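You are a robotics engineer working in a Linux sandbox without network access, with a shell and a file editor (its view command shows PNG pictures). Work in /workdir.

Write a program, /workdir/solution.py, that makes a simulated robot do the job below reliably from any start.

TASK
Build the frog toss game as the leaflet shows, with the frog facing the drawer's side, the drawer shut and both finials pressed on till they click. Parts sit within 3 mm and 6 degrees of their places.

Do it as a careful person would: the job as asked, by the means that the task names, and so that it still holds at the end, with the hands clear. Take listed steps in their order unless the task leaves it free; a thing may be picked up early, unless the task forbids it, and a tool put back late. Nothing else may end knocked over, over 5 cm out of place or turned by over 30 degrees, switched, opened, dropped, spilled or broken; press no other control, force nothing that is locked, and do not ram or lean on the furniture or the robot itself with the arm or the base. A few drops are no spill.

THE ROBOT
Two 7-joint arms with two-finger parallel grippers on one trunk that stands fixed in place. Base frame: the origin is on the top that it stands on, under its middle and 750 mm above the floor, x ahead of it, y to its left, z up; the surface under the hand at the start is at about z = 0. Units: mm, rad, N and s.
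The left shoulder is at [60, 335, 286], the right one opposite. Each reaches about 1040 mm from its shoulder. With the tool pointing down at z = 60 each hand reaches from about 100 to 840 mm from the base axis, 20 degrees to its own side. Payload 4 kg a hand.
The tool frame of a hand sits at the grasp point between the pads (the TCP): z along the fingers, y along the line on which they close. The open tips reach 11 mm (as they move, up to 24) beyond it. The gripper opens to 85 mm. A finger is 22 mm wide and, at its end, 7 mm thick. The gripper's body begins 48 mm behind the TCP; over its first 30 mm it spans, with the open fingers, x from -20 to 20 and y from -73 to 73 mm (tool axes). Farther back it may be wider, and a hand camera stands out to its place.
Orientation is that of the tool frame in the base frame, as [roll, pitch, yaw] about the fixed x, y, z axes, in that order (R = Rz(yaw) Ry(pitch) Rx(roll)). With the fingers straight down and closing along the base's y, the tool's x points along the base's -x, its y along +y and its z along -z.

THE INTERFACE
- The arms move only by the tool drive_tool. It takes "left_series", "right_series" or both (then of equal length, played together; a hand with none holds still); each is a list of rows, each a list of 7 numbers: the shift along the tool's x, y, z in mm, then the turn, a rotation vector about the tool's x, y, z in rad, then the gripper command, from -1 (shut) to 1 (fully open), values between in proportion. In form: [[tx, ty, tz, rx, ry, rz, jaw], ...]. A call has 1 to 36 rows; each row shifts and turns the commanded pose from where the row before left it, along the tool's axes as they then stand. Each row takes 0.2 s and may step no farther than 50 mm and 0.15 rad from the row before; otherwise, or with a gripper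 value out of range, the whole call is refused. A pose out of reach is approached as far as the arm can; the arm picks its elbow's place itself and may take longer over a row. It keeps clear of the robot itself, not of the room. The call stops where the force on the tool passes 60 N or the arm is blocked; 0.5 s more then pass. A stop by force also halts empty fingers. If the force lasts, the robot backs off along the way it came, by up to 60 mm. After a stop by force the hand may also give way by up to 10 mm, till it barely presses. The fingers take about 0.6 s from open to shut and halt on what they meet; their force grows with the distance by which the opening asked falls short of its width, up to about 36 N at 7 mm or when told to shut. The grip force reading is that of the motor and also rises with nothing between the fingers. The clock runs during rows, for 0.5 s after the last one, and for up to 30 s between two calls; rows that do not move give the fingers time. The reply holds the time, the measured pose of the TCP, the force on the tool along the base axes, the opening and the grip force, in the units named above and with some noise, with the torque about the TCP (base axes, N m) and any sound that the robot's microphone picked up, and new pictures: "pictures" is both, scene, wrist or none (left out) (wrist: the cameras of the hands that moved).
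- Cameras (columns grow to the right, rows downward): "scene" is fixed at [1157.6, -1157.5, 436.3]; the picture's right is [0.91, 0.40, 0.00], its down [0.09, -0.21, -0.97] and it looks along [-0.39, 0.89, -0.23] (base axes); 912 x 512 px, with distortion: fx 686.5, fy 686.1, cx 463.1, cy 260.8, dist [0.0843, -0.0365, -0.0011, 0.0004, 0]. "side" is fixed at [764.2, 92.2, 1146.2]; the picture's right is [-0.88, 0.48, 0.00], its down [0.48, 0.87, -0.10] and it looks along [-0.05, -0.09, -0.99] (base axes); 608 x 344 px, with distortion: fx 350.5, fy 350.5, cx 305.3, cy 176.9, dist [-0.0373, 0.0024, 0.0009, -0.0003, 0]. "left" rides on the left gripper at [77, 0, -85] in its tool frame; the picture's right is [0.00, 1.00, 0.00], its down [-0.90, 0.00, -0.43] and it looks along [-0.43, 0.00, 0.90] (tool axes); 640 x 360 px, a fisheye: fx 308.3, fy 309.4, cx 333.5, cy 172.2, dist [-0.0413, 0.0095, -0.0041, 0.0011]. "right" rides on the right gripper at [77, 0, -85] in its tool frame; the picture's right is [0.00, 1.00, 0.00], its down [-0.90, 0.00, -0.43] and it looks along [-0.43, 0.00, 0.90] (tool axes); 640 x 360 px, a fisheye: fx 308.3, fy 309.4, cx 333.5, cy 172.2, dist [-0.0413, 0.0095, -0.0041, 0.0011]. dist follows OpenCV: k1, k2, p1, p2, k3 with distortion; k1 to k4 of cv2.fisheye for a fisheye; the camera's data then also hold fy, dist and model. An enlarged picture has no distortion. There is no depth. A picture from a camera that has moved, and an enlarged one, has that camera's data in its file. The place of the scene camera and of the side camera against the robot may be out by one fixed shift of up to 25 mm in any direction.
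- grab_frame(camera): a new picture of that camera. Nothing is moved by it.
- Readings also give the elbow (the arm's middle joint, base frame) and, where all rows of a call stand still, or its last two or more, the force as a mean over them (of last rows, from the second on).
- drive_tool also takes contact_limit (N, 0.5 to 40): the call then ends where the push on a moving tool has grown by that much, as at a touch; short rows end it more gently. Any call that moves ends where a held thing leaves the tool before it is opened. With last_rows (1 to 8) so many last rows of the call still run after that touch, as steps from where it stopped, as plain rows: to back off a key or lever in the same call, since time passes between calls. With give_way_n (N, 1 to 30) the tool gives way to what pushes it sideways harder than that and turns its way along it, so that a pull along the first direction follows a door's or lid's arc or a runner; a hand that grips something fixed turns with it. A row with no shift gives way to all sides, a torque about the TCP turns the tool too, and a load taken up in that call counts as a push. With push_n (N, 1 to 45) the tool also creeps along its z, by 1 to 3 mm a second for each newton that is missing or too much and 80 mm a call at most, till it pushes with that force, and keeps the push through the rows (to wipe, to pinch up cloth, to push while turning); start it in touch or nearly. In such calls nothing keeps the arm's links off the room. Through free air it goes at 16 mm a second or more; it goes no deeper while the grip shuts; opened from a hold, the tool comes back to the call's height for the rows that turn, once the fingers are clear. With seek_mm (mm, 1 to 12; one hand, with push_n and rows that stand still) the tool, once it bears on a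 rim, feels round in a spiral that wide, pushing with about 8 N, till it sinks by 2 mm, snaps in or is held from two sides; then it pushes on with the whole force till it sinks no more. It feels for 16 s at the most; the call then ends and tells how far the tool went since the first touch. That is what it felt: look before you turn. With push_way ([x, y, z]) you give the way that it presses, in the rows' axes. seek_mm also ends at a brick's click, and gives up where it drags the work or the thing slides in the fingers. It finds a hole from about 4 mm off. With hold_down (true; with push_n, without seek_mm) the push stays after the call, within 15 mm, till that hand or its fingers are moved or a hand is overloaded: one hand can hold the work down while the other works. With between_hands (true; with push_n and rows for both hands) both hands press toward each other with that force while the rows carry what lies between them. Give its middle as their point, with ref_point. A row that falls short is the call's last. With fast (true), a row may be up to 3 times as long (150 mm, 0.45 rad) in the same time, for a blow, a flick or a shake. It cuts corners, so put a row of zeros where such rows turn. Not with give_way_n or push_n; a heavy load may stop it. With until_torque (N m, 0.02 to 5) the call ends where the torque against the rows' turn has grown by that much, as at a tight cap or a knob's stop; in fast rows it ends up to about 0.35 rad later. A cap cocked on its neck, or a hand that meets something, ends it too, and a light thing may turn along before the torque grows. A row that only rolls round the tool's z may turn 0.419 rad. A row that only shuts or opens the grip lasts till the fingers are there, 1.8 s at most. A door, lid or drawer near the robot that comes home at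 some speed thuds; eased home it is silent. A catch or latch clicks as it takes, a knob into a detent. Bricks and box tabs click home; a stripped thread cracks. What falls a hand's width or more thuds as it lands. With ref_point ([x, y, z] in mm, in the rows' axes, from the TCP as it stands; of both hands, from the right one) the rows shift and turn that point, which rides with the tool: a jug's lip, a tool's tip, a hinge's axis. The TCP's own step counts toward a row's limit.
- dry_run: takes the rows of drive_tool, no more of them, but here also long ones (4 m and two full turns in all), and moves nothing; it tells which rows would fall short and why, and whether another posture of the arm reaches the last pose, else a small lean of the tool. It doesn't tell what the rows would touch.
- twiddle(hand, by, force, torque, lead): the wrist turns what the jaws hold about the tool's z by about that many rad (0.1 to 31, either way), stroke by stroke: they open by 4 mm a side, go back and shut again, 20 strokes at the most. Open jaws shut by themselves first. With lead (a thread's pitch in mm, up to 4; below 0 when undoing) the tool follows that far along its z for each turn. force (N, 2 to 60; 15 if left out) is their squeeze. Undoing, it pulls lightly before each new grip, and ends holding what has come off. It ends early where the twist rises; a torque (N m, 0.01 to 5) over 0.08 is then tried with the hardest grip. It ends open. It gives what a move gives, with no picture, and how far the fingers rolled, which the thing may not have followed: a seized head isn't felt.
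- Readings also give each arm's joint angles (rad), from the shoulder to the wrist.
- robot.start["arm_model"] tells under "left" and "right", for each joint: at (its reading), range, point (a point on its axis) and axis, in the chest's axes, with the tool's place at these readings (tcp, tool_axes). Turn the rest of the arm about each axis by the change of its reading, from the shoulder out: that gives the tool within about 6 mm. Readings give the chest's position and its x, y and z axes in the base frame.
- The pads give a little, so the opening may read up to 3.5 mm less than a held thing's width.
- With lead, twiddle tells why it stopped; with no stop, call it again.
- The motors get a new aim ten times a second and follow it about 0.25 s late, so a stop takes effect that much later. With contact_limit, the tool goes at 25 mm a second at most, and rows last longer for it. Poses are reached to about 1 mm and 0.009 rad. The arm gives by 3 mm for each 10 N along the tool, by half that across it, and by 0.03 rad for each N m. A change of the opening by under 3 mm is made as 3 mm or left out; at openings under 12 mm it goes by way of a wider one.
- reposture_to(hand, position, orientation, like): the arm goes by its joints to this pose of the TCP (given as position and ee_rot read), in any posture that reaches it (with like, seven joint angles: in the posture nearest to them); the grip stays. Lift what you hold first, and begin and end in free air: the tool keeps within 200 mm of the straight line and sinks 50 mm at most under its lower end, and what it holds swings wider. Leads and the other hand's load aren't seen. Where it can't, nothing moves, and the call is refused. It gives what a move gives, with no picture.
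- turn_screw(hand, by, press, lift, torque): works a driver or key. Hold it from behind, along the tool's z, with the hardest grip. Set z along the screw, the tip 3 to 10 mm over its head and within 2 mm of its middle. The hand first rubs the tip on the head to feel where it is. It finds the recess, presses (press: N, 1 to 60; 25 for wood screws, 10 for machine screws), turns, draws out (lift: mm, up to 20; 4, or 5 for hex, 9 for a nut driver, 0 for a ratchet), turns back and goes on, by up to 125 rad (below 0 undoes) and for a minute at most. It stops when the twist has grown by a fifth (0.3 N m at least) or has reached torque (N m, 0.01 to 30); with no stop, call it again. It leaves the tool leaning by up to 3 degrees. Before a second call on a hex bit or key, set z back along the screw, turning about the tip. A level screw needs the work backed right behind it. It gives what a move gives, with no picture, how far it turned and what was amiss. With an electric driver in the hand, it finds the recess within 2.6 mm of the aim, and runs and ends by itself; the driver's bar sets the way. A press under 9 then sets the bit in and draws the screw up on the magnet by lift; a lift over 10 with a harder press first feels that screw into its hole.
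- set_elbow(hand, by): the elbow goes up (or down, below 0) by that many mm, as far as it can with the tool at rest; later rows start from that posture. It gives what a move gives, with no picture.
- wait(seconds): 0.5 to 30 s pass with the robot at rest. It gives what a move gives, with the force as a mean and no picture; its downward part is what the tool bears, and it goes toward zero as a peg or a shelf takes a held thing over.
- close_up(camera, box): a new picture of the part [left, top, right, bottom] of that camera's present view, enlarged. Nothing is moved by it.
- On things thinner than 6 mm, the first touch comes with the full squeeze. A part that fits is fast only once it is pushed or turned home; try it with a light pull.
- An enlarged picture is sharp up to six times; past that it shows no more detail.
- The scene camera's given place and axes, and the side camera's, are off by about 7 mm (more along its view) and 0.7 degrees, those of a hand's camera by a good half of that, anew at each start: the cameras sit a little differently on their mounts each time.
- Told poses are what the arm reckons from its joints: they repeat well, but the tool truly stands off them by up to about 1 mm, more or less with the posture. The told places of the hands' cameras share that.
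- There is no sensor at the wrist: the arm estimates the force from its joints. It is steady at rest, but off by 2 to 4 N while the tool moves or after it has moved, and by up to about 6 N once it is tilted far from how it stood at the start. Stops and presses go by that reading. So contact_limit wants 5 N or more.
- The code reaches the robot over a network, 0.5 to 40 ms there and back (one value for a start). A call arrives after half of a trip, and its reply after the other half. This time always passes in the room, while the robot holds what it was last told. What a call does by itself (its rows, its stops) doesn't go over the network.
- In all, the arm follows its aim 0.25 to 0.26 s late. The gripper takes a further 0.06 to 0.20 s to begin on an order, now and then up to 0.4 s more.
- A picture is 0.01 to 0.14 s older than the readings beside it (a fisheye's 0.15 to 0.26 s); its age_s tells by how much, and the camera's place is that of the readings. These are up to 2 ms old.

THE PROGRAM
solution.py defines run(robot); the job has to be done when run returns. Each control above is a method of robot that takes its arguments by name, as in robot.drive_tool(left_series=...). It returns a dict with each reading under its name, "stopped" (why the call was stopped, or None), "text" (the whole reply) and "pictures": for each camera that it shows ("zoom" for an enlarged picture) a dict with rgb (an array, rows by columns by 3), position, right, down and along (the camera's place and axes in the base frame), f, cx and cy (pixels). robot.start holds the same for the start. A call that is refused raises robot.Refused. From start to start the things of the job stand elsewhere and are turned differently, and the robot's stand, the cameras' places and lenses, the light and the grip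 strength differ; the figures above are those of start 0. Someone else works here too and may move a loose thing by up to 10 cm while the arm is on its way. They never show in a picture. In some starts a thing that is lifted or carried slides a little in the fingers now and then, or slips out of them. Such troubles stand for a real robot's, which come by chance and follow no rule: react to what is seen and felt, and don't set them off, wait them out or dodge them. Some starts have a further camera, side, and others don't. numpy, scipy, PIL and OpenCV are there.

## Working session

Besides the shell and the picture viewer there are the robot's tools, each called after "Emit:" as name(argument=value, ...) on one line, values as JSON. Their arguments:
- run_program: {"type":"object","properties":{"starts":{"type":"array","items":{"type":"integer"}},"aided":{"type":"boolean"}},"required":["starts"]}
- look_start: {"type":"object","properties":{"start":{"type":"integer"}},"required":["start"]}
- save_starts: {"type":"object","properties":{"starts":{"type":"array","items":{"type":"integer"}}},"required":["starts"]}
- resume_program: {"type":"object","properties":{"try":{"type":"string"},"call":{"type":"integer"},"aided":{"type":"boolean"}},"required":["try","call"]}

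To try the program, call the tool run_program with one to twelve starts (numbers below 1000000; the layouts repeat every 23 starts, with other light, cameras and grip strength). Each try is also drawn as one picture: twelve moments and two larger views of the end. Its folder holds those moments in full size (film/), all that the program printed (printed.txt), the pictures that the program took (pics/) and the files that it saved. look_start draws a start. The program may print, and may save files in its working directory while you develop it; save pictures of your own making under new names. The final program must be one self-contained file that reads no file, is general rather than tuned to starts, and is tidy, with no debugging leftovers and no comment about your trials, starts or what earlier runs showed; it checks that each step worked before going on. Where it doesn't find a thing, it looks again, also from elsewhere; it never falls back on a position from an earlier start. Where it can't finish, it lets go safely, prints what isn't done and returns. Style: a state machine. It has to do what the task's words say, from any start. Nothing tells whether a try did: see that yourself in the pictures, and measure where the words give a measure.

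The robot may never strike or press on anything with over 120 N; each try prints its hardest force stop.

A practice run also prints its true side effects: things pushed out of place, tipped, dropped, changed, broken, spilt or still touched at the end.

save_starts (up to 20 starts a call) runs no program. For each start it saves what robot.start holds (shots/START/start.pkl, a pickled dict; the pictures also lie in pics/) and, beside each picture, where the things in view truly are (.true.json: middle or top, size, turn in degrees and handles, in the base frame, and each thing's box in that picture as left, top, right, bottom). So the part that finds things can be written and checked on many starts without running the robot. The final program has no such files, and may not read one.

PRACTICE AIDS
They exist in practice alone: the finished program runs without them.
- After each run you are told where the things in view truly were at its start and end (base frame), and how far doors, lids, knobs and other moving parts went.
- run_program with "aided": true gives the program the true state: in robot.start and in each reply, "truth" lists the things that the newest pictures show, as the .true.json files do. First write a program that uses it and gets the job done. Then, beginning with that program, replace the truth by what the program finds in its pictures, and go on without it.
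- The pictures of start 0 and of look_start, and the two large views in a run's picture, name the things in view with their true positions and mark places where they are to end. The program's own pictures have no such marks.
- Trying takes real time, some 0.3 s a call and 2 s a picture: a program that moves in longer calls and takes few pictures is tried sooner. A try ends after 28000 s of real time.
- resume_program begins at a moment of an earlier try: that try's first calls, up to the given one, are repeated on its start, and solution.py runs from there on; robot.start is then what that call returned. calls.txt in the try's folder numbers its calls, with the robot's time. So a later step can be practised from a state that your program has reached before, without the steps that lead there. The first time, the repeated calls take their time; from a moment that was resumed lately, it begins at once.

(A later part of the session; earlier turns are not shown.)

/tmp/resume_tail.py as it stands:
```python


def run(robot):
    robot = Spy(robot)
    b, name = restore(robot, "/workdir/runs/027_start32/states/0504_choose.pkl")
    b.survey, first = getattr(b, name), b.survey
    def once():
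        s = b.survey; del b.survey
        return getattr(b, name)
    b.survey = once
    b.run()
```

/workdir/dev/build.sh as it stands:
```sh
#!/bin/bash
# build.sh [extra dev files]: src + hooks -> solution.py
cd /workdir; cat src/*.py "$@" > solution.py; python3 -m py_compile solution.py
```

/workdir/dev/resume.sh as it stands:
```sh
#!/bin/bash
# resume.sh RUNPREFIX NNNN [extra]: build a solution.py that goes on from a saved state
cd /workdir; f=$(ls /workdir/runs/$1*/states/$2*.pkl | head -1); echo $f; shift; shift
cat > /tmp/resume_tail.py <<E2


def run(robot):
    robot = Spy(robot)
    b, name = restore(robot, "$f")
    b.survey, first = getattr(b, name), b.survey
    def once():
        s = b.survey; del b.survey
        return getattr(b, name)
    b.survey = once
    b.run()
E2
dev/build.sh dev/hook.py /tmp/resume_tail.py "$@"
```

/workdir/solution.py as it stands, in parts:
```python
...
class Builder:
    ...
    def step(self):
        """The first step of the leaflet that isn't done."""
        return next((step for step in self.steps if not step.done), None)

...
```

```bash
cd /workdir; sed -n 283,370p src/80_builder.py
```

```text
        point, size = part.middle + ahead / 2, 2 * part.shape.radius + 55 + np.linalg.norm(ahead)
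        wobble = Joint(np.eye(4), 0.6, 0.08)
        views = [scene.view(arm, point, size, wobble) or scene.view(arm, wobble=wobble)]
        views += filter(None, [scene.view(scene.other(arm), point, size, Joint(np.eye(4), 1.0, 0.15))])
        chain, joint = [arm.T, wobble] + self.hold, self.hold[0]
        before, rest = joint.T, joint.rest

        def trial(slip, reaches, handicap=0.05, **options):
            joint.T, joint.rest = slip @ before, slip @ rest
            return fit(views, [(part, chain)], [joint], scene.scenery, reaches, **options)[0] - handicap, joint.T, joint.rest

        results = [trial(np.eye(4), (3, 1.5, 1), 0)]
        if results[0][0] < (WELL_SEEN if len(views) > 1 else SEEN):
            likely = sorted(slips(arm, before[:3, 3]), key=lambda slip: -trial(slip, (5, 2.5), most=60)[0])
            results += [trial(slip, (5, 2.5, 1.5, 1)) for slip in likely[:4]]
        _, joint.T, joint.rest = max(results, key=lambda result: result[0])
        shares = scene.measure(views, (3, 1.5, 1, 1), [(part, chain)], [joint])
        part.T = chain_pose(chain)[0]
        arm.grip = inv(arm.T) @ part.T
        log("grip", part.name, len(views), np.array([r[0] for r in results]), np.array(list(shares.values())[:2]), apply(arm.grip, self.plan.point) - apply(inv(self.plan.tool), self.plan.point), np.degrees(rotvec(arm.grip @ self.plan.tool)), "w", arm.width)  # dev
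        snap("grip", views, [part, scene.cabinet] + list(scene.built), scene.scenery)  # dev
        return shares

    def measure_entry(self):
        """Measures the held part against its place."""
        way = self.way(self.step)
        gap = (self.tool_before_entry(0) - self.arm.T)[:3, 3] @ way
        return self.measure_grip((18 + max(gap, 0)) * way)

    def dropped(self):
        """Looks for a part that has slipped out of the fingers: it may have fallen back, or into its place."""
        scene, arm, part = self.scene, self.arm, self.plan.part
        arm.load, self.last_seen = None, part.middle
        arm.set_opening(self.plan.opening)
        trouble = f"the {part.name} slipped out of the fingers"
        if part is scene.cabinet:
            part.T = shift(*part.T[:2, 3]) @ turn(EZ, heading(part.T))
            return self.after(trouble, self.find_cabinet)
        for T in (self.origin, self.plan.target):
            if np.linalg.norm((T - part.T)[:2, 3]) < 20:
                part.T = T
                return self.after(trouble, self.look_again)
        scene.loose.remove(part)
        return self.after(trouble, self.search)

    def find_cabinet(self):
        """A free hand looks where the cabinet stands."""
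        scene, self.plan.cabinet_checked = self.scene, True
        scene.look_for_cabinet(scene.other(self.arm) if self.arm.load else self.arm)
        return self.choose

    def hold_up(self):
        """Holds a board up for the other hand: to build it in, or failing that, to hand it back another way."""
        scene, giver, board = self.scene, self.arm, self.plan.part
        taker, (goals, came_from), space = scene.other(giver), self.goals(), scene.space(giver)
        scene.park(taker)
        for goals in (goals, ()):
            poses = (T for T in presentations(giver, taker, goals, came_from)[::2] if space.clear(T, 40))
            for T in itertools.islice(poses, 6):
                if takeover_plan(taker, Body(board.shape, T @ giver.grip, board.name), T, giver.width, goals, space.bodies, came_from):
                    scene.go(giver, T)
                    return self.hand_over
        self.plan.failures += 2
        return self.after(f"the {board.name} can't be handed over", self.check_grip)

    def hand_over(self):
        """The other hand looks at the board that is held up, and takes it by its faces."""
        scene, giver, board, release = self.scene, self.arm, self.plan.part, self.plan.release
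        taker, (goals, came_from), others = scene.other(giver), self.goals(), [b for b in scene.obstacles if b is not board]
        scene.travel(taker, scene.find_vantage(taker, board.middle + corners(9, 9, 9), [], lambda sights: 6 * np.abs(sights @ board.T[:3, 1]),
                                               (330, 400), (25, 40, 55)))
        self.measure_grip(np.zeros(3))
        plan = (takeover_plan(taker, board, giver.T, giver.width, goals, others, came_from)
                or takeover_plan(taker, board, giver.T, giver.width, (), others, came_from))
        taker.opening = plan.opening if plan else OPEN
        legs = plan and scene.way(taker, board.T @ plan.tool @ shift(z=-STANDOFF - 25))
        log("hand over", plan and plan.final, legs and len(legs))  # dev
        scene.travel(taker, legs)
        if not legs or self.measure_grip(np.zeros(3))[board] < SEEN or not self.take(plan):
            self.plan.failures += 1
            return self.after(f"the other hand can't take the {board.name}", self.check_grip)
        giver.let_go(release)
        scene.park(giver)
        self.origin = resting(board.name, EZ, apply(self.origin, board.shape.middle) - 3 * EZ, heading(board.T))
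        return self.regrasped(self.check_grip)

    def regrasped(self, state):
        """Counts a change of grasp; gives the next state, unless there were too many."""
```

```bash
cd /workdir; cat src/60_grasps.py | sed '/# dev$/d'
```

```text
# --------------------------------------------------------------------------------------
# Grasps, and plans that take a part to its place or to a better rest on the table
# --------------------------------------------------------------------------------------

MOST_LEAN = 72.0      # degrees between the fingers and straight down; a board's faces may be taken from the side as well


def board_top(name, x):
    """The height of a board at a place along its length."""
    half, _, height = SHAPES[name].high
    return height - 0.397 * (name == "side fence") * (x + half)


def pinches(name):
    """Where the fingers may take a part: point, line of closing, width, how far the tips may reach
    past the point, and a cost."""
    if name == "drawer":
        return [((0, y, 24), EX, 70, (10,), cost) for y, cost in ((28, 0), (40, 1))]
    if name == "frog":
        return [((0, -12, 30), EX, 34, (9, 5), 0), ((0, 9, 9), EX, 46, (7.5, 3), 0.6), ((0, 0, -5), EX, 24, (3, 6), 4),
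                ((0, 0, -5), EY, 16, (3, 6), 4)] + [((15 * s, 0, 1.5), EY, 52, (4, 10), 3) for s in SIDES]
    if name == "wheel":
        across = [turn(EX, a)[:3, 1] for a in range(0, 180, 10)]
        return ([((0, 0, 0), axis, round(np.ptp(SHAPES[name].vertices @ axis)), (14, 10), 0) for axis in across]
                + [(turn(EX, a)[:3, 2] * 10, turn(EX, a)[:3, 1], 3, (5,), 6) for a in (0, 90, 180, 270)])
    if name == "bridge":
        found = [((0, y, 7), EX, 51, (6, 3.5), 1.5 + abs(y) / 5) for y in (0, -3, 3)]
        found += [((22 * s, 0, 4), EX, 7, (4, 1), 4) for s in SIDES]
        for degrees in (0, -45, 45, -90, 90):
            outward = turn(EY, degrees)[:3, 2]
            found.append((22 * outward + 12 * EZ, EY, 12, (12, 7), abs(degrees) / 55))
            found += [(20 * outward + 12 * EZ, outward, 11, (4, 1), 5)] * (abs(degrees) < 90)
        return found
    if name == "finial":
        return [((0, 0, 13.5), turn(EZ, a)[:3, 0], 24, (11, 8, 5.5), 0) for a in range(0, 180, 15)]
    if "post" in name:
        heights = ((92, 0), (76, 1), (55, 2), (103, 3), (34, 4), (12, 5)) if name == "tall post" else ((33, 0), (23, 0.5), (9, 2))
        found = [((0, 0, z), axis, 22, (16, 10, 5.5, 1, -3), cost) for axis in (EX, EY) for z, cost in heights]
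        if name == "short post":
            found += [((0, 0, 15), EZ, 60, (6, 2), 4)] + [((0, 0, -8), axis, 12, (5, 1), 5) for axis in (EX, EY)]
        return found
    half, top = SHAPES[name].high[0], functools.partial(board_top, name)
    bites, along = (9.5, 6) if name == "front rail" else (24, 12, 7), [x for x in (0, -30, 30, -50, 50, -80, 80) if abs(x) < half - 25]
    found = [((x, 0, top(x) - 8), EY, BOARD, bites, abs(x) / 40) for x in along]
    # A board that has fallen is taken anywhere along its rim, or across its edges
    rim = [(x, 8) for x in along] + [(s * (half - 8), z) for s in SIDES for z in np.linspace(8, top(s * half) - 8, 3)]
    found += [((x, 0, z), EY, BOARD, (10, 4), 12) for x, z in rim]
    return found + [((x, 0, top(x) / 2), turn(EY, 10.7 * (name == "side fence"))[:3, 2], round(top(x - 11)), (0, -2), 15 - abs(x) / 20)
                    for x in along if top(x - 11) < OPEN - 9]


class Grasps:
    """Grasps of one kind of part: tool poses in the part's frame, widths, pinched points and costs."""

    def __init__(self, name, rows):
        self.shape = SHAPES[name]
        self.tools, self.widths, self.points, self.costs = (np.array(column) for column in zip(*rows))
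        self.fits = functools.lru_cache(maxsize=None)(self.fits)

    def fits(self, k):
        """Whether the open hand gets there without touching the part."""
        spheres = spread(backed(self.tools[k], (0, 8, 16, 30)), gripper(self.widths[k] + 8).fine)
        return gaps(spheres, [Body(self.shape, np.eye(4))], 3, table=False).min() > 1.8


@functools.lru_cache(maxsize=None)
def grasps_of(name):
    """The pinches of a part, with the fingers coming from all sides."""
    rows = []
    for point, axis, width, bites, cost in pinches(name):
        first = -EZ if abs(axis[2]) < 0.01 else unit(np.cross(axis, EX if abs(axis[0]) < 0.5 else EY))
        for degrees, sign, (k, bite), aside in itertools.product(range(0, 360, 10), SIDES, enumerate(bites), (0, -4, 4)):
            z, y = turn(axis, degrees)[:3, :3] @ first, sign * axis
            x = np.cross(y, z)
            tool = pose(np.c_[x, y, z], point - z * (finger_tip(width) - bite) + x * aside)
            rows.append((tool, width, point, cost + 0.5 * k + abs(aside) / 6))
    return Grasps(name, rows)


@functools.lru_cache(maxsize=None)
def scoops_of(name):
    """Slanting pinches all round a board's rim, for where it stands too little off the ground for a square one.
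    The board swings into line with the fingers as it is lifted."""
    half, rows = SHAPES[name].high[0], []
    outline = np.array([(-half, 0, 0), (half, 0, 0), (half, 0, board_top(name, half)), (-half, 0, board_top(name, -half))])
    for a, b in zip(outline, np.roll(outline, -1, axis=0)):
        along, length = unit(b - a), np.linalg.norm(b - a)
        inward = np.cross(along, EY)
        for mm, bite, swing, slant in itertools.product(np.linspace(9, length - 9, int(length / 9)), (12, 9), (0, -20, 20),
                                                        (-15, 15, -25, 25, -35, 35, -45, 45)):
            rise, tips = (bite + abs(swing) / 5) * np.sin(np.radians(slant)), a + mm * along + bite * inward
            width = int(BOARD + abs(rise) + 1)
            tool = (pose(np.c_[np.cross(EY, inward), EY, inward], tips) @ turn(EY, swing) @ turn(EX, slant)
                    @ shift(0, 1.5 * np.sign(slant) - rise / 2, -finger_tip(width)))
            cost = abs(slant) / 10 + abs(swing) / 15 + (12 - bite) / 2 + np.linalg.norm(tips - SHAPES[name].middle) / 40
            rows += [(tool @ flip, width, tips - inward * bite / 2, cost) for flip in HALF_TURN]
    return Grasps(name, rows)


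def squared(tool, width):
    """The grasp that a slanting pinch becomes once the board has swung into line."""
    turned = aligning(tool[:3, 1], np.sign(tool[1, 1]) * EY) @ tool
    return pose(turned[:3, :3], apply(tool, finger_tip(width) * EZ) * [1, 0, 1]) @ shift(z=-finger_tip(BOARD))


def backed(T, distances):
    return np.array([T @ shift(z=-d) for d in distances])


def awkwardness(side, tools, widths):
    """A cost for each tool pose; infinite where the arm can't take it or the hand would meet the table."""
    cost, (x, y, z, height) = np.full(len(tools), np.inf), tools[:, 2].T
    lean = np.degrees(np.arccos(np.clip(-z, -1, 1)))
    tips = height + z * finger_tip(widths) - 11 * np.abs(x) - (widths / 2 + 11) * np.abs(y)
    from_other_arm = np.linalg.norm((wrist_of(tools) - shoulder_of(-side))[:, :2], axis=1)
    upright = lean < MOST_LEAN + 25 * (widths == BOARD)
    near = np.flatnonzero(upright & (tips > 1) & (height + 100 * x - 82 * z > 3) & (from_other_arm > 250))
    joints, _, slack = posture(side, tools[near])
    slack = np.minimum(slack, posture(side, tools[near] @ shift(z=-STANDOFF))[2])
    cost[near] = np.where(slack > 0.03, (lean[near] / 28) ** 2 + 2 * np.maximum(np.abs(joints[:, 6]) - 1.8, 0)
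                          + 5 * np.maximum(0.3 - slack, 0) + np.maximum(-side * tools[near, 1, 3] - 120, 0) / 40, np.inf)
    return cost


def placing_cost(side, target, came_from, grasps, index=slice(None)):
    """The awkwardness of some grasps with the part at a target; the arm has to reach where it comes from as well."""
    costs = awkwardness(side, target @ grasps.tools[index], grasps.widths[index])
    usable = np.flatnonzero(np.isfinite(costs))
    costs[usable[posture(side, moved(target, came_from) @ grasps.tools[index][usable])[2] < 0.03]] = np.inf
    return costs


def room(side, tool, width, bodies, came_from=None):
    """How the hand fits at a pose and on its way in: the opening to use, and a cost that is infinite if it doesn't."""
    poses = backed(tool, np.r_[7:40:8, 50, STANDOFF])
    if came_from is not None:
        poses = np.concatenate([poses, [moved(tool, came_from * share) for share in np.linspace(0.1, 1, 8)]])
    if gaps(limb_spheres(side, posture(side, poses[::3])[1], poses[::3]), bodies, 26).min() > 25:
        for extra, margin, cost in ((16, 3.5, 0), (9, 2.5, 0.8), (8, 1.0, 2)):
            opening = int(min(max(width, 7) + extra, OPEN))
            hands = np.vstack([gripper(opening).fine, gripper(width).fine[::3]])
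            if all(gaps(spread(some, hands), bodies, margin + 1).min() > margin for some in (tool, poses)):
                return opening, cost
    return None, np.inf


class Plan:
    """A part, the arm and grasp that take it, and the pose that it is to get."""

    def __init__(self, arm, part, tool, width, point, opening, target, release, final, cost=0.0):
        self.arm, self.part, self.tool, self.width, self.point = arm, part, tool, width, point
        self.opening, self.target, self.release, self.final, self.cost = opening, target, release, final, cost
        self.symmetry = np.eye(4)     # the turn of the part against its place that doesn't show
        self.failures, self.cabinet_checked, self.slanting = 0, False, False


def distrust(barred, side, tools):
    """A cost for tool poses that are like those which have failed."""
    return sum(3 * np.exp(-(((tools - T)[..., :3, :] * [60, 60, 60, 1] / 35) ** 2).sum((-1, -2))) for s, T in barred if s == side)


def best_plan(arms, parts, targets, bodies, came_from, final, barred=(), choice=grasps_of):
    """The cheapest way to take one of the parts to one of the targets (pose, cost), or None."""
    options, grasps = [], choice(parts[0].name)
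    for arm, part in itertools.product(arms, parts):
        taking = grasps.costs + awkwardness(arm.side, part.T @ grasps.tools, grasps.widths)
        taking += distrust(barred, arm.side, part.T @ grasps.tools)
        usable = np.flatnonzero(np.isfinite(taking))
        for target, extra in targets:
            costs = taking[usable] + extra + 1.2 * placing_cost(arm.side, target, came_from, grasps, usable)
            options += [(costs[i], arm, part, usable[i], target) for i in np.flatnonzero(np.isfinite(costs))]
    options.sort(key=lambda option: option[0])

    @functools.lru_cache(maxsize=None)
    def room_to_take(arm, part, k):
        others = [b for b in bodies if b is not part]
        return room(arm.side, part.T @ grasps.tools[k], grasps.widths[k], others, 40 * EZ) if grasps.fits(k) else (0, np.inf)

    best, least, tried = None, np.inf, 0
    for cost, arm, part, k, target in options:
        if cost >= least or tried > 400:
            break
        opening, taking = room_to_take(arm, part, k)
        if cost + taking < least:
            others, tried = [b for b in bodies if b is not part], tried + 1
            release, placing = room(arm.side, target @ grasps.tools[k], grasps.widths[k], others, came_from)
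            if cost + taking + placing < least:
                least = cost + taking + placing
                best = Plan(arm, part, grasps.tools[k], grasps.widths[k], grasps.points[k], opening, target, release, final, least)
    return best


# For each kind, the directions in its own frame that point up when it rests on the table, and a cost
RESTS = {"frog": [((0, 0.41, 0.91), 0), ((0, -0.41, 0.91), 0), ((0.57, 0, 0.82), 1), ((-0.57, 0, 0.82), 1),
                  ((0, 0.96, 0.26), 6), ((0.98, 0.04, -0.19), 8), ((-0.98, 0.04, -0.19), 8)],
         "bridge": [(EZ, 0), (EY, 9), (-EY, 9)],
         "finial": [(EZ, 0)] + [(turn(EZ, a)[:3, :3] @ (0.99, 0, 0.11), 6) for a in range(0, 360, 30)],
         "short post": [(EZ, 0)] + [(s * axis, 6) for axis in (EX, EY) for s in SIDES],
         "tall post": [(s * axis, 0) for axis in (EX, EY) for s in SIDES]}


def resting(name, up, spot, degrees):
    """The pose of a part that rests at a spot."""
    shape, T = SHAPES[name], turn(EZ, degrees) @ aligning(up, EZ)
    return moved(T, spot - np.r_[apply(T, shape.middle)[:2], apply(T, shape.vertices)[:, 2].min()])


def free_spots(table, bodies, near, count):
    """Bare spots of the table and the trays, those with much room, within easy reach and near some points first."""
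    spots = lattice((280, -620, 0), (760, 621, 1), 20.0).reshape(-1, 3)
    spots = spots[within(table, spots, 60)]
    level = np.ones(len(spots), bool)
    for tray in (body for body in bodies if body.name in HOLDERS):
        slab, local = tray.shape.solids[0], apply(inv(tray.T), spots)
        outside = np.maximum(slab.low - local, local - slab.high)[:, :2].max(1)
        spots[outside < 0, 2] = TRAY
        level &= np.abs(outside) > 40
    bodies = [Body(Shape(b.shape.solids[1:], 1e3), b.T) if b.name in HOLDERS else b for b in bodies]
    free = np.min([gaps(spheres_at(spots + z * EZ), bodies, 130, table=False) + z / 2 for z in (3, 30, 60)], axis=0)
    from_base = np.linalg.norm(np.abs(spots) - shoulder_of(1) * [1, 1, 0], axis=1)
    cost = np.mean([np.linalg.norm(spots - p, axis=1) for p in near], axis=0) / 6 - free + np.maximum(np.abs(from_base - 480) - 70, 0) / 2
    chosen = []
    for k in np.argsort(cost):
        if level[k] and free[k] > 45 and len(chosen) < count and all(np.linalg.norm(spots[k] - spot) > 120 for spot in chosen):
            chosen.append(spots[k])
    return chosen


def rest_targets(arms, part, spots, goals, bodies, came_from):
    """Poses in which to put a part down, each with a cost for taking it on from there to a goal."""
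    grasps, targets = grasps_of(part.name), []
    placing = {arm: np.array([building_costs(arm, grasps, [goal], came_from) for goal in goals]) for arm in arms}

    @functools.lru_cache(maxsize=None)
    def has_room(arm, k):
        tool = goals[placing[arm][:, k].argmin()] @ grasps.tools[k]
        return grasps.fits(k) and np.isfinite(room(arm.side, tool, grasps.widths[k], bodies, came_from)[1])

    def onward(arm, T):
        usable = np.flatnonzero(np.isfinite(placing[arm].min(0)))
        costs = placing[arm][:, usable].min(0) + awkwardness(arm.side, T @ grasps.tools[usable], grasps.widths[usable])
        return next((costs[i] for i in np.argsort(costs)[:np.isfinite(costs).sum()] if has_room(arm, usable[i])), 25)

    rests = RESTS[part.name] + [(part.T[2, :3], 30)]     # as a last resort it is put down as it is, and left to topple
    for (up, cost), (k, spot), degrees in itertools.product(rests, enumerate(spots), range(0, 360, 45)):
        T = resting(part.name, up, spot, degrees)
        cost += k + min(onward(arm, T) for arm in arms) + 6 * sum(angle(up, before) < 10 for before in part.rests)
        targets.append((T, cost))
        if part.name == "finial" and up[2] < 0.5:     # the fingers may need room under it
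            targets.append((moved(T, 4.5 * EZ), cost + 3))
    return targets


def rest_plan(arms, part, spots, bodies, barred, goals, came_from):
    """A plan to put a part down so that it can be taken from there to one of the goals; failing that, so that
    it can be stood up from there; failing that, anyhow. Or None."""
    others, plans = [body for body in bodies if body is not part], []
    upright = [resting(part.name, RESTS[part.name][0][0], spot, degrees) for spot in spots for degrees in range(0, 360, 90)]
    for goals, came_from, extra in ((goals, came_from, 0), (upright, 30 * EZ, 8)):
        targets = rest_targets(arms, part, spots, goals, others, came_from) if goals else []
        for _ in range(8):
            plan = best_plan(arms, [part], [(T, cost + extra) for T, cost in targets], bodies, 30 * EZ, False, barred)
            if not plan or (plan.cost > 25 + extra and plans):
                break
            if best_plan(arms, [Body(part.shape, plan.target, part.name)], [(goal, 0) for goal in goals], others, came_from, True):
                return plan
            plans.append(plan)
            targets = [(T, cost) for T, cost in targets if (apart(T, plan.target) > np.array([20, 50])).any()]
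    return plans[0] if plans else None


def building_costs(arm, grasps, goals, came_from):
    """For each grasp: what it costs to take the part to the handiest of the goals with it."""
    return grasps.costs + np.min([placing_cost(arm.side, goal, came_from, grasps) for goal in goals], axis=0)


def lifting_plan(arms, board, goals, bodies, came_from, barred):
    """A plan to lift a board anyhow and to hand it over, if can be to a hand that can build it in. Or None."""
    plans, up = [], [(moved(board.T, 40 * EZ), 0)]
    for choice in (grasps_of, scoops_of):
        for giver, taker in (arms, arms[::-1]) if not plans else ():
            plan = best_plan([giver], [board], up, bodies, 10 * EZ, False, barred, choice)
            if plan:
                plan.cost += min(building_costs(taker, grasps_of(board.name), goals, came_from).min(), 15)
                plan.slanting = choice is scoops_of
                plans.append(plan)
    return min(plans, key=lambda plan: plan.cost, default=None)


def presentations(giver, taker, goals, came_from):
    """Poses for a hand that holds up a board, so that the other can take it (to one of the goals, if any), the best first."""
    board, grasps = giver.load, grasps_of(giver.load.name)
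    costs = building_costs(taker, grasps, goals, came_from) if goals else np.where(grasps.costs > 10, 0, np.inf)
    for back in (0, 80, 160, HAND):     # the hands have to stay apart all along
        apart_by = np.linalg.norm(apply(giver.grip, grasps.tools[:, :3] @ (0, 0, -back, 1)) + back * EZ, axis=1)
        costs[apart_by < 55 + 0.75 * back] = np.inf
    usable = np.flatnonzero(np.isfinite(costs) & (grasps.widths == BOARD))
    usable = [k for k in usable[::len(usable) // 150 + 1] if grasps.fits(k)]
    poses = np.array([shift(x, y, 320) @ turn(EZ, swing) @ turn(EX, -giver.side * lean) @ turn(EZ, roll) @ DOWN
                      @ shift(*-apply(giver.grip, board.shape.middle)) for x in (420, 520) for y in (0, -90, 90)
                      for swing in (0, -35, 35) for lean in (20, 40, 55, 70) for roll in range(0, 360, 30)])

    def effort(arm, tools, width):
        crowding = np.maximum(200 - arm.side * wrist_of(tools)[:, 1], 0) / 30
        return awkwardness(arm.side, tools, width) + crowding

    holding = effort(giver, poses, giver.width)
    poses, holding = poses[np.isfinite(holding)], holding[np.isfinite(holding)]
    total = holding + [(costs[usable] + effort(taker, T @ giver.grip @ grasps.tools[usable], BOARD)).min(initial=np.inf) for T in poses]
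    return poses[np.argsort(total)[:np.isfinite(total).sum()]]


def takeover_plan(arm, board, other_tool, other_width, goals, bodies, came_from):
    """A plan to take a board from the other hand, well away from that hand, and on to one of the goals.
    With no goals, it is taken so that it can be handed back by its upper edge."""
    bodies = bodies + [Body(gripper(int(other_width)).shape, other_tool @ shift(*offset)) for offset in corners(20, 20, 0)[::2]]
    bodies.append(Body(Shape([lathe([(100, -HAND - 45), (100, -140)], UNKNOWN)], 1e3), other_tool))
    if goals:
        return best_plan([arm], [board], [(goal, 0) for goal in goals], bodies, came_from, True)
    upper_edge = Body(Shape([box(board.shape.high[0] - 25, 3, (10, 160), UNKNOWN)], 1e3), board.T)
    return best_plan([arm], [board], [(board.T, 0)], bodies + [upper_edge], 0 * EZ, False)


def easiest_touch(arms, part, options, bodies):
    """For the shut fingers: an arm, and the easiest of some lists of poses that lead up to a part and then push it. Or None."""
    others = [body for body in bodies if body is not part]
    costs = {(arm, k): awkwardness(arm.side, np.array(poses), 0).max() + np.dot(apart(arm.T, poses[0]), (1 / 250, 1 / 90))
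             for arm in arms for k, poses in enumerate(options)}
    for arm, k in sorted((option for option in costs if np.isfinite(costs[option])), key=costs.get):
        if all(room(arm.side, T, 0, others if n else bodies)[0] for n, T in enumerate(options[k])):
            return arm, options[k]
    return None


def can_take(arms, part, T, bodies):
    """Whether a hand has ample room to take the part if it lies at T. At a flat board's edges it never has much."""
    grasps = grasps_of(part.name)
    for arm in arms:
        costs = awkwardness(arm.side, T @ grasps.tools, grasps.widths)
        easiest = [k for k in np.argsort(costs)[:min(np.isfinite(costs).sum(), 400)] if grasps.fits(k)]
        for k in {(*grasps.points[k], grasps.widths[k]): k for k in easiest[::-1]}.values():
            if room(arm.side, T @ grasps.tools[k], grasps.widths[k], bodies)[1] < (3 if part.name in BOARDS else 1):
                return True
    return False


def helpful_slides(arms, part, others, table):
    """Free ways to slide a part: first those after which it can be taken, then those that at least give it more room."""
    outline = apply(part.T, scattered(part.shape.marks, 80)) + 3 * EZ
    leeway, free = min(gaps(spheres_at(outline), others, 2, table=False).min(), 1) - 1, []
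    for length, degrees in itertools.product((30, 50, 75, 110, 160), range(0, 360, 15)):
        slide = length * turn(EZ, degrees)[:3, 0]
        swept = spheres_at(np.linspace(outline, outline + slide, length // 4).reshape(-1, 3))
        if within(table, part.middle + slide, 70) and gaps(swept, others, 2, table=False).min() > leeway:
            free.append(slide)
            if all(can_take(arms, part, moved(part.T, share * slide), others) for share in (0.7, 1)):
                yield slide

    def room_after(slide):
        return gaps(spheres_at(outline + slide + 50 * EZ), others, 50, table=False).min()

    yield from sorted((slide for slide in free if room_after(slide) > room_after(0) + 12), key=room_after, reverse=True)


def drag_plan(arms, part, bodies, table):
    """How a fingertip on the part's top slides it to a better place: an arm and its poses. Or None."""
    eye, reach = part.middle + 3000 * EZ, part.shape.radius * (EX + EY)
    rays = unit(lattice(part.middle - reach, part.middle + reach + EZ, 3.0).reshape(-1, 3) - eye)
    hits = eye + rays * cast(eye, rays, [part])[0][:, None]
    hits = hits[hits[:, 2] > -20]
    top = hits[hits[:, 2] > hits[:, 2].max() - (15 if part.name in BOARDS else 4)]
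    tips = scattered(top[np.argsort(np.linalg.norm(top - hits.mean(0), axis=1))[:150]], 3, 18)
    tools = [shift(*tip + 6 * EZ) @ turn(EZ, degrees) @ turn(EY, lean) @ DOWN @ shift(z=-finger_tip(0) - abs(lean) / 5)
             for tip in tips for degrees in range(0, 360, 30) for lean in (0, -14, 14, -28, 28)]
    for slide in itertools.islice(helpful_slides(arms, part, [body for body in bodies if body is not part], table), 12):
        for first in range(0, len(tools), 60):
            touch = easiest_touch(arms, part, [[moved(tool, share * slide) for share in np.linspace(0, 1, 9)]
                                               for tool in tools[first:first + 60]], bodies)
            if touch:
                return touch
    return None


CABINET_GRASP = shift(0, 1, 79.5) @ DOWN     # through the frog's and the wheel's holes

# Where the hand is, in the cabinet's frame, when it brings a large part, and how far it reaches at that height
FARTHEST = {"drawer": [(0, -240, 660)], "back board": [(0, 81, 610)], "side fence": [(-116, 0, 615), (116, 0, 615)]}


def beyond_reach(side, spots, reach):
    """By how much these spots of the table are too far or too near for a hand that points down."""
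    distance = np.linalg.norm(spots - shoulder_of(side)[:2], axis=-1)
    return np.maximum(distance - reach, 315 - distance)


def cabinet_places(cabinet, table, bodies, cost_of_moving):
    """Places with room for building and for the drawer's way in, the best first, each with the things in the way."""
    grid = lattice((380, -200, -180), (640, 201, 180), 10.0).reshape(-1, 3)
    grid = np.vstack([(*cabinet.T[:2, 3], heading(cabinet.T)), grid])
    c, s = np.cos(np.radians(grid[:, 2])), np.sin(np.radians(grid[:, 2]))
    swing = np.abs((grid[:, 2] - heading(cabinet.T) + 180) % 360 - 180)
    cost = (np.linalg.norm(grid[:, :2] - cabinet.T[:2, 3], axis=1) / 10 + swing / 12 + np.abs(grid[:, 1]) / 10
            + np.maximum(np.abs(grid[:, 0] - 470) - 40, 0) / 4)
    cost[1:] += cost_of_moving
    for x, y in corners(130, 95, 0)[::2, :2]:
        cost[~within(table, grid[:, :2] + np.c_[c * x - s * y, s * x + c * y], 15)] = np.inf
    for body in bodies:     # a large part has to be put in by a hand that can fetch it
        sides = [side for side in SIDES if beyond_reach(side, apply(body.T, (0, 28, 0))[:2], 675) <= 0] or SIDES
        for x, y, reach in FARTHEST.get(body.name, ()):
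            spots = grid[:, :2] + np.c_[c * x - s * y, s * x + c * y]
            cost += np.clip(2 * np.min([beyond_reach(side, spots, reach) for side in sides], axis=0), 0, 100)
    in_the_way = {}
    for body in bodies:
        marks = apply(body.T, cover(body.shape.solids, 16, 0)[:, :3])
        marks = marks[np.unique(np.c_[np.rint(marks[:, :2] / 8), marks[:, 2] > TRAY + 1.5], axis=0, return_index=True)[1]]
        marks, live = marks[marks[:, 2] < 150], np.flatnonzero(np.isfinite(cost))
        offset = (marks[None, :, :2] - grid[live, None, :2]).astype(np.float32)
        x = np.abs(offset[..., 0] * c[live, None] + offset[..., 1] * s[live, None])
        y = offset[..., 1] * c[live, None] - offset[..., 0] * s[live, None]
        gap = np.maximum(x - 130, np.abs(y) - 95)
        lane = np.maximum(x - 105, np.abs(y + 190) - 95)[:, (marks[:, 2] > TRAY + 1.5) | (body.name not in HOLDERS)].min(1, initial=99)
        near = np.minimum(gap.min(1), 99 if body.name == "drawer" else lane)
        cost[live] += np.maximum(30 - near, 0) / 5 + np.maximum(70 - gap[:, marks[:, 2] > 100].min(1, initial=99), 0) / 8
        in_the_way[body] = set(live[near < 10])
        cost[live[near < 10]] += 60 if body.name in SMALL_PARTS else np.inf
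    return [(shift(*grid[k, :2]) @ turn(EZ, grid[k, 2]), [b for b in bodies if k in in_the_way[b]])
            for k in np.argsort(cost)[:300] if np.isfinite(cost[k])]


def cabinet_plan(arms, cabinet, place, bodies, barred):
    """A plan to shift the cabinet, and the poses that it passes, as low as its way allows; or None."""
    outline, start = cover(cabinet.shape.solids[:3], 10, 0), cabinet.T
    tools = [(arm, CABINET_GRASP @ flip) for arm in arms for flip in HALF_TURN]
    vias = [place[:3, 3], start[:3, 3]] + list(lattice((440, -80, 0), (660, 81, 1), 70.0).reshape(-1, 3))
    for height, via in itertools.product((16, 42, 68, 160), [None] + vias):
        stops = [start, place] if via is None else [start, pose(start[:3, :3], via), pose(place[:3, :3], via), place]
        stops = [moved(T, (height - T[2, 3]) * EZ) for T in stops]
        way = np.concatenate([Leg(A, B).samples(10, 4) for A, B in zip(stops, stops[1:])])
        reach = min(gaps(spread(T, outline), bodies, 9, table=False).min() for T in (stops[0], stops[-1]))
        if reach > 2 and all(gaps(spread(some, outline), bodies, 9, table=False).min() > min(6, reach - 0.5)
                             for some in (way[::5], way)):
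            costs = [awkwardness(arm.side, way @ tool, 53).max() + distrust(barred, arm.side, start @ tool) for arm, tool in tools]
            if np.isfinite(min(costs)):
                arm, tool = tools[int(np.argmin(costs))]
                return Plan(arm, cabinet, tool, 53, np.array([0, 1, 62.0]), 57, place, 57, False), stops
    return None
```

```bash
cd /workdir; cat > /tmp/stop_after.py <<'E'


_choose = Builder.choose
def choose(self):
    if self.step and self.step.name == "front rail":
        return self.finish
    return _choose(self)
Builder.choose = choose
E
dev/resume.sh 031_start206 0473 /tmp/stop_after.py; tail -25 solution.py; grep -n "^473\|^ *473" runs/031_start206/calls.txt | cut -c1-200
```

```text
/workdir/runs/031_start206/states/0473_choose.pkl
def restore(robot,path):
    class U(_pickle.Unpickler):
        def persistent_load(self,p): return robot if p[0]=='robot' else SHAPES[p[1]] if p[0]=='shape' else globals()[p[1]]
    b,name,c=U(open(path,'rb')).load(); _clock[:]=c
    return b,name
Step.doubted = False


def run(robot):
    robot = Spy(robot)
    b, name = restore(robot, "/workdir/runs/031_start206/states/0473_choose.pkl")
    b.survey, first = getattr(b, name), b.survey
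    def once():
        s = b.survey; del b.survey
        return getattr(b, name)
    b.survey = once
    b.run()


_choose = Builder.choose
def choose(self):
    if self.step and self.step.name == "front rail":
        return self.finish
    return _choose(self)
Builder.choose = choose
473:473 627.8 s close_up
```

Emit:
resume_program(try="031_start206", call=473)

```text
start 206: the program ran to its end; ended at 864 s after 170 calls; force stops 0; side effects: none; picture: runs/032_start206/film.png
truly, at the start (base frame, mm): frog game cabinet middle [597.0, -45.0, 48.0], turned 83.0 degrees; short post middle [419.0, 143.0, 38.0], turned 81.0 degrees; short post middle [553.0, 384.0, 30.0], turned -92.0 degrees; tall post middle [579.0, 160.0, 77.0], turned 87.0 degrees; tall post middle [644.0, 157.0, 77.0], turned 87.0 degrees; back board middle [563.0, 356.0, 61.0], turned 177.0 degrees; front rail middle [561.0, 314.0, 23.0], turned 177.0 degrees; side fence middle [594.0, 271.0, 58.0], turned 177.0 degrees; side fence middle [592.0, 229.0, 58.0], turned 177.0 degrees; brass bridge middle [659.0, -415.0, 27.0], turned 166.0 degrees; brass bridge middle [647.0, -347.0, 27.0], turned 137.0 degrees; brass frog middle [572.0, -276.0, 40.0], turned 101.0 degrees; paddle wheel middle [514.0, -338.0, 30.0], turned 101.0 degrees; token drawer middle [412.0, -389.0, 30.0], turned 101.0 degrees; finial middle [553.0, -209.0, 11.0], turned -162.0 degrees; finial middle [593.0, -360.0, 20.0], turned 20.0 degrees
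truly, at the end (base frame, mm): frog game cabinet middle [429.0, -41.0, 48.0], turned 80.0 degrees; short post middle [489.0, -169.0, 83.0], turned 80.0 degrees; short post middle [528.0, 59.0, 83.0], turned 170.0 degrees; tall post middle [370.0, 88.0, 120.0], turned -100.0 degrees; tall post middle [329.0, -141.0, 120.0], turned -10.0 degrees; back board middle [350.0, -26.0, 121.0], turned 80.0 degrees; front rail middle [561.0, 315.0, 23.0], turned 177.0 degrees; side fence middle [594.0, 271.0, 58.0], turned 177.0 degrees; side fence middle [592.0, 229.0, 58.0], turned 177.0 degrees; brass bridge middle [453.0, -110.0, 82.0], turned -100.0 degrees; brass bridge middle [475.0, 16.0, 82.0], turned -100.0 degrees; brass frog middle [397.0, -35.0, 88.0], turned 80.0 degrees; paddle wheel middle [469.0, -48.0, 88.0], turned -100.0 degrees; token drawer middle [464.0, -47.0, 32.0], turned 80.0 degrees; finial middle [553.0, -209.0, 11.0], turned -162.0 degrees; finial middle [593.0, -360.0, 20.0], turned 20.0 degrees
back board: the left arm was stopped on its way: stopped in row 28 (left hand): the held thing left the tool; the commanded pose is now the measured one
back board: the back board slipped out of the fingers
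Not done: front rail, side fence, side fence, finial, finial
```

```bash
cd /workdir; cut -c1-230 runs/032_start206/log.txt | head -70
```

```text
[ 627.8 #473] STATE once back board
[ 627.8 #473] STATE choose back board
[ 627.8 #473] STATE plan_step back board
[ 627.8 #473] plan None inf 0 0
[ 627.8 #473] plan None inf 716 0
[ 627.8 #473] plan None inf 154 0
[ 627.8 #473] plan ('left', 'back board', array([-101.5,    0. ,    4.5]), np.int64(16), 24, 32, 'lean', 34, 34) 17.07 1136 1
[ 627.8 #473] plan ('right', 'back board', array([-101.5,    0. ,    4.5]), np.int64(16), 24, 32, 'lean', 34, 34) 30.25 512 1
[ 627.8 #473] STATE approach back board
[ 643.3 #476] elbow raised left 10 [ -2. -58.  -5.] [-0.38  0.18  0.02]
[ 645.7 #478] elbow raised left 11 [-12. -51.  -4.] [-0.75 -0.28 -0.28]
[ 648.2 #480] resettle left [-0.71  0.11  0.11] 0.33 q [ 0.76  0.53  0.4   2.33  1.11  0.44 -0.99] elbow [3. 8. 2.]
[ 648.2 #481] standoff back board 0.87 [-0.73 -0.67 -0.28] 0.5
[ 648.2 #481] STATE grasp back board
[ 654.8 #485] grasp True 10.1 16 [ 0.66 -0.09 -0.27] [-1.7 -0.7  3.7]
[ 654.8 #485] STATE lift back board
[ 663.5 #487] STATE check_grip back board
[ 663.5 #487] STATE hold_up back board
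[ 666.2 #489] resettle right [0.1 0.5 0. ] 0.12 q [-0.15  0.26  0.3   1.46 -0.08  1.44  1.15] elbow [-14. -28.   3.]
[ 666.2 #489] plan ('right', 'back board', array([50.,  0., 98.]), np.float64(6.0), 23, 23, 'lean', 70, 20) 9.57 615 2
[ 672.7 #491] STOP drive_tool stopped in row 28 (left hand): the held thing left the tool; the commanded pose is now the measured one
[ 672.7 #491] SETBACK the left arm was stopped on its way: stopped in row 28 (left hand): the held thing left the tool; the commanded pose is now the measured one
[ 672.7 #491] STATE recover back board
[ 672.7 #491] resettle left [0. 0. 0.] 0.0 q [ 0.24  0.33  0.3   1.44 -0.86  1.49 -0.43] elbow [-1. 26.  3.]
[ 672.7 #491] resettle right [0.08 0.4  0.  ] 0.09 q [-0.15  0.26  0.3   1.46 -0.08  1.44  1.15] elbow [-14. -28.   3.]
[ 672.7 #491] STATE check_grip back board
[ 672.7 #491] STATE dropped back board
[ 673.8 #492] SETBACK the back board slipped out of the fingers
[ 673.8 #492] STATE search back board
[ 676.4 #494] resettle left [ 0.01  0.19 -0.23] 0.13 q [ 0.51  0.43  0.35  1.39 -0.15  1.35 -0.39] elbow [ 2. 14.  2.]
[ 679.3 #497] resettle left [-0.36  0.22 -0.36] 0.18 q [ 0.66  0.4   0.01  1.68 -0.04  0.94  0.26] elbow [33. 49.  5.]
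[ 681.5 #500] resettle left [ 0.15  0.88 -0.41] 0.13 q [ 0.4   0.87  0.03  0.76 -0.02  1.51  0.71] elbow [10. 29.  3.]
[ 683.2 #503] resettle left [-0.49  0.6   0.41] 0.25 q [ 0.23  0.92  0.04  0.78 -0.1   1.5   0.66] elbow [ 6. 30.  4.]
[ 685.4 #507] resettle left [-0.11  0.17  0.1 ] 0.19 q [ 0.43  0.69 -0.09  1.06  0.06  1.4   0.98] elbow [23. 49.  3.]
[ 685.4 #508] lumps [(5, array([506.,  83.,  70.]), 11576)]
[ 687.6 #511] resettle left [ 0.24 -0.14  0.43] 0.38 q [ 0.45  0.6  -0.11  1.19  0.07  1.36  1.13] elbow [29. 54.  3.]
[ 690.8 #514] resettle left [-0.14  0.24  0.22] 0.11 q [ 0.1   0.25  0.09  2.   -0.34  0.65  0.67] elbow [-2. 59.  6.]
[ 694.1 #517] resettle left [ 0.08 -0.19 -0.13] 0.16 q [ 0.34  0.21 -0.22  1.92  0.06  1.01  1.32] elbow [38. 72.  4.]
[ 694.1 #518] identify [506.  83.  70.] 3 back board 10 0.19 [378.9  188.52  24.66] head 168.6 tilt 86.3
[ 698.1 #520] resettle left [-0.2  -0.01 -0.12] 0.15 q [ 0.28  0.82  0.01  0.88 -0.02  1.46  1.  ] elbow [10. 36.  3.]
[ 700.9 #523] resettle left [-0.47  0.11 -0.25] 0.28 q [ 0.22  0.74  0.21  1.16 -0.23  1.43  0.28] elbow [ 1. 17.  3.]
[ 700.9 #524] identify [506.  83.  70.] 5 back board 50 0.21 [496.17 118.9   25.89] head -72.0 tilt 42.0
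[ 710.0 #526] resettle right [0.1 0.2 0.8] 0.3 q [-0.01  0.12 -0.1   1.47  0.01  1.56  2.61] elbow [  1. -60.   3.]
[ 714.8 #528] resettle left [ 0.2 -0.3  0. ] 0.18 q [-0.14  0.12 -0.26  1.46  0.03  1.56  2.59] elbow [ 2. 67.  3.]
[ 729.1 #533] confirm side fence [0.84 0.83] 0.77
[ 729.1 #533] confirm side fence [1.02 0.25] 0.83
[ 729.1 #533] confirm front rail [0.96 1.06] 0.87
[ 729.1 #533] confirm finial [1.76 2.94] 0.82
[ 729.1 #533] confirm finial [3.95 0.57] 0.75
[ 729.1 #533] confirm back board [3.79 1.46] 0.19
[ 729.1 #533] lumps [(5, array([554.,  74.,  38.]), 4053), (5, array([490., 242.,  30.]), 253)]
[ 736.4 #535] resettle left [0.15 0.1  0.49] 0.09 q [ 0.56  0.49  0.5   1.66 -0.27  1.06 -0.15] elbow [-1. -5. -1.]
[ 740.2 #540] resettle left [-0.18  0.14  0.22] 0.15 q [ 0.69  0.6   0.2   1.49 -0.13  1.06  0.41] elbow [13. 23.  4.]
[ 743.0 #543] resettle left [ 0.16 -0.04  0.32] 0.21 q [ 0.3   1.15  0.14  0.56 -0.18  1.62  0.84] elbow [ 3. 14.  2.]
[ 743.0 #544] identify [554.  74.  38.] 3 back board 10 0.34 [567.16  -0.77 127.22] head 67.0 tilt 86.6
[ 746.5 #548] resettle left [-0.12  0.02  0.36] 0.22 q [ 0.44  0.67  0.23  1.36 -0.17  1.12  0.67] elbow [ 5. 18.  3.]
[ 748.3 #553] resettle left [0.13 0.05 0.69] 0.18 q [ 0.13  0.9   0.2   0.99 -0.35  1.42  0.68] elbow [-0. 14.  2.]
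[ 748.3 #554] identify [554.  74.  38.] 5 back board 34 0.38 [553.76  79.33   1.42] head -73.9 tilt 9.9
[ 754.6 #557] resettle left [ 0.08 -0.13  0.53] 0.24 q [ 0.29  0.47  0.23  1.54 -0.11  1.14  0.76] elbow [ 1. 28.  3.]
[ 757.4 #560] resettle left [ 0.21  0.07 -0.01] 0.17 q [ 0.03  0.52  0.4   1.98 -0.53  0.8   0.43] elbow [-2.  8.  2.]
[ 761.1 #563] resettle left [ 0.13  0.24 -0.23] 0.08 q [0.78 0.24 0.13 2.18 0.24 0.79 0.68] elbow [35. 48.  5.]
[ 761.1 #564] identify [490. 242.  30.] 3 back board 10 0.25 [413.06 285.51 119.96] head 17.4 tilt 154.6
[ 765.0 #567] resettle left [-0.01 -0.29 -0.06] 0.31 q [ 0.45  0.3   0.23  2.04 -0.1   0.8   0.72] elbow [ 9. 44.  5.]
[ 769.5 #571] resettle left [0.38 0.12 0.13] 0.19 q [ 0.59  0.29  0.62  2.4  -0.72  0.47 -0.78] elbow [ 0. 10.  1.]
[ 769.5 #572] identify [490. 242.  30.] 5 back board 10 0.29 [488.31 284.2  161.22] head -22.0 tilt 158.9
[ 775.7 #574] resettle left [-0.1 -0.4 -0.6] 0.15 q [ 0.06  0.28  0.58  1.47 -0.15  1.45  1.22] elbow [-3.  6.  1.]
[ 778.5 #576] resettle right [-0.57  0.09  0.56] 0.33 q [ 0.67  0.37  0.6   1.63 -0.26  1.31 -0.14] elbow [-1.  5. -0.]
[ 781.3 #581] resettle right [-0.27  0.61  1.31] 0.22 q [ 0.9   0.59  0.3   1.29 -0.13  1.4   0.32] elbow [ 6. -8.  2.]
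[ 783.2 #585] resettle right [ 0.21 -0.08  0.05] 0.37 q [ 0.63  0.72  0.35  1.16 -0.2   1.47  0.48] elbow [-1.  2. -1.]
[ 785.0 #590] resettle right [-0.3  -0.06  0.01] 0.21 q [ 0.84  0.35  0.4   1.64 -0.15  1.18  0.17] elbow [  8. -16.   3.]
```

View /workdir/runs/032_start206/film.png

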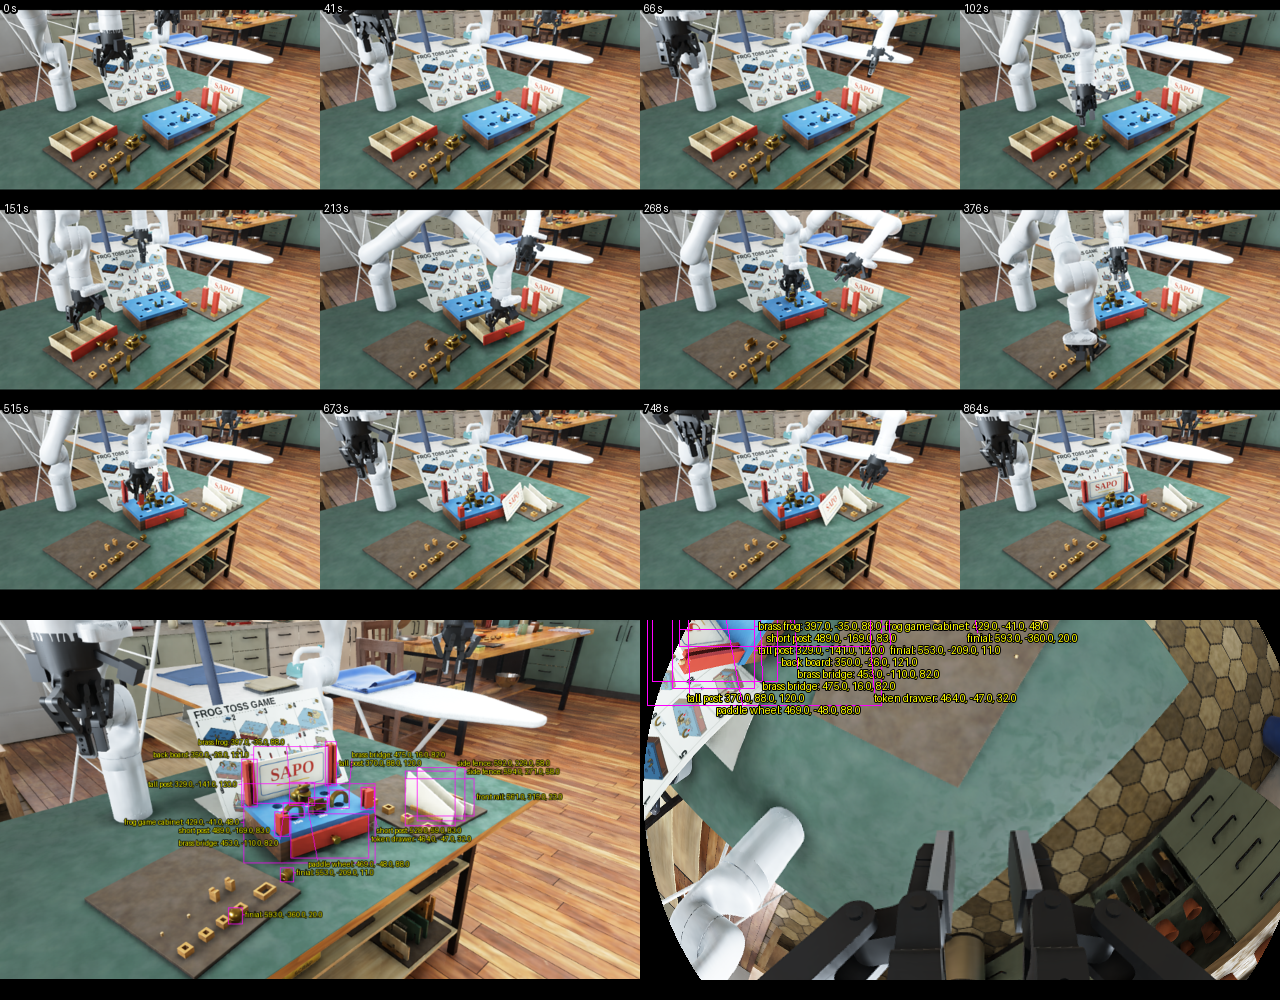

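```bash
cd /workdir; grep -v resettle runs/032_start206/log.txt | cut -c1-200 | sed -n '48,90p'; sed -n '484,493p' runs/032_start206/calls.txt | cut -c1-200; ls runs/032_start206/film runs/032_start206/states
```

```text
[ 826.9 #619] grasp True 6.0 6.0 [-0.04  0.13  0.84] [-2.   0.4  2.3]
[ 826.9 #619] STATE lift back board
[ 829.6 #620] STATE check_grip back board
[ 829.6 #620] STATE carry back board
[ 835.5 #624] watch [-0.72 -0.6  -0.34] [ 0.99 -0.17  0.  ]
[ 835.5 #624] STATE line_up back board
[ 835.5 #626] grip back board 2 [0.64 0.83 0.83 0.6  0.59] [0.88 0.87] [ 5.93 -0.24 17.22] [-0.15  0.8  -0.1 ] w 6.0
[ 835.5 #626] line up [ -0.81  -4.38 -21.38] 0.8
[ 839.5 #629] grip back board 2 [0.87] [0.87 0.86] [ 5.91 -0.35 17.25] [-0.11  0.67 -0.07] w 6.0
[ 839.5 #629] line up [-0.96  0.04  0.26] 0.37
[ 839.5 #629] STATE insert back board
[ 841.6 #630] entry [ 0.54  0.1  -0.39] [-0.5 -2.  -0.5]
[ 843.9 #631] entered [ 1.12  0.27 -0.09] [ 0.   0.5 -0.9]
[ 843.9 #633] grip back board 2 [0.83 0.78 0.77 0.55 0.56] [0.84 0.87] [ 5.48 -0.57 16.69] [-0.11  1.13 -0.11] w 6.0
[ 843.9 #633] on course 10 0.59 0.51 [ 0.   0.5 -0.9]
[ 853.5 #634] inserted [ 0.12 -0.12  1.41] [-0.7 -3.9  2.6]
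[ 853.5 #634] STATE release back board
[ 857.4 #639] check back board 2 0.89 [ 0.    0.   -0.08] [0.18 0.2 ]
[ 857.4 #639] STATE choose front rail
[ 857.4 #639] STATE finish front rail
484 652.9 s drive_tool
485 654.8 s drive_tool
486 662.6 s drive_tool
487 663.5 s drive_tool
488 663.5 s dry_run
489 666.2 s drive_tool
490 666.7 s dry_run
491 672.7 s drive_tool
492 673.8 s drive_tool
493 673.8 s dry_run
runs/032_start206/film:
00_0s.png
01_41s.png
02_66s.png
03_102s.png
04_151s.png
05_213s.png
06_268s.png
07_376s.png
08_515s.png
09_673s.png
10_748s.png
11_864s.png

runs/032_start206/states:
0473_choose.pkl
0481_grasp.pkl
0491_recover.pkl
0609_choose.pkl
0615_grasp.pkl
0620_carry.pkl
0624_line_up.pkl
0639_choose.pkl
0639_finish.pkl
```

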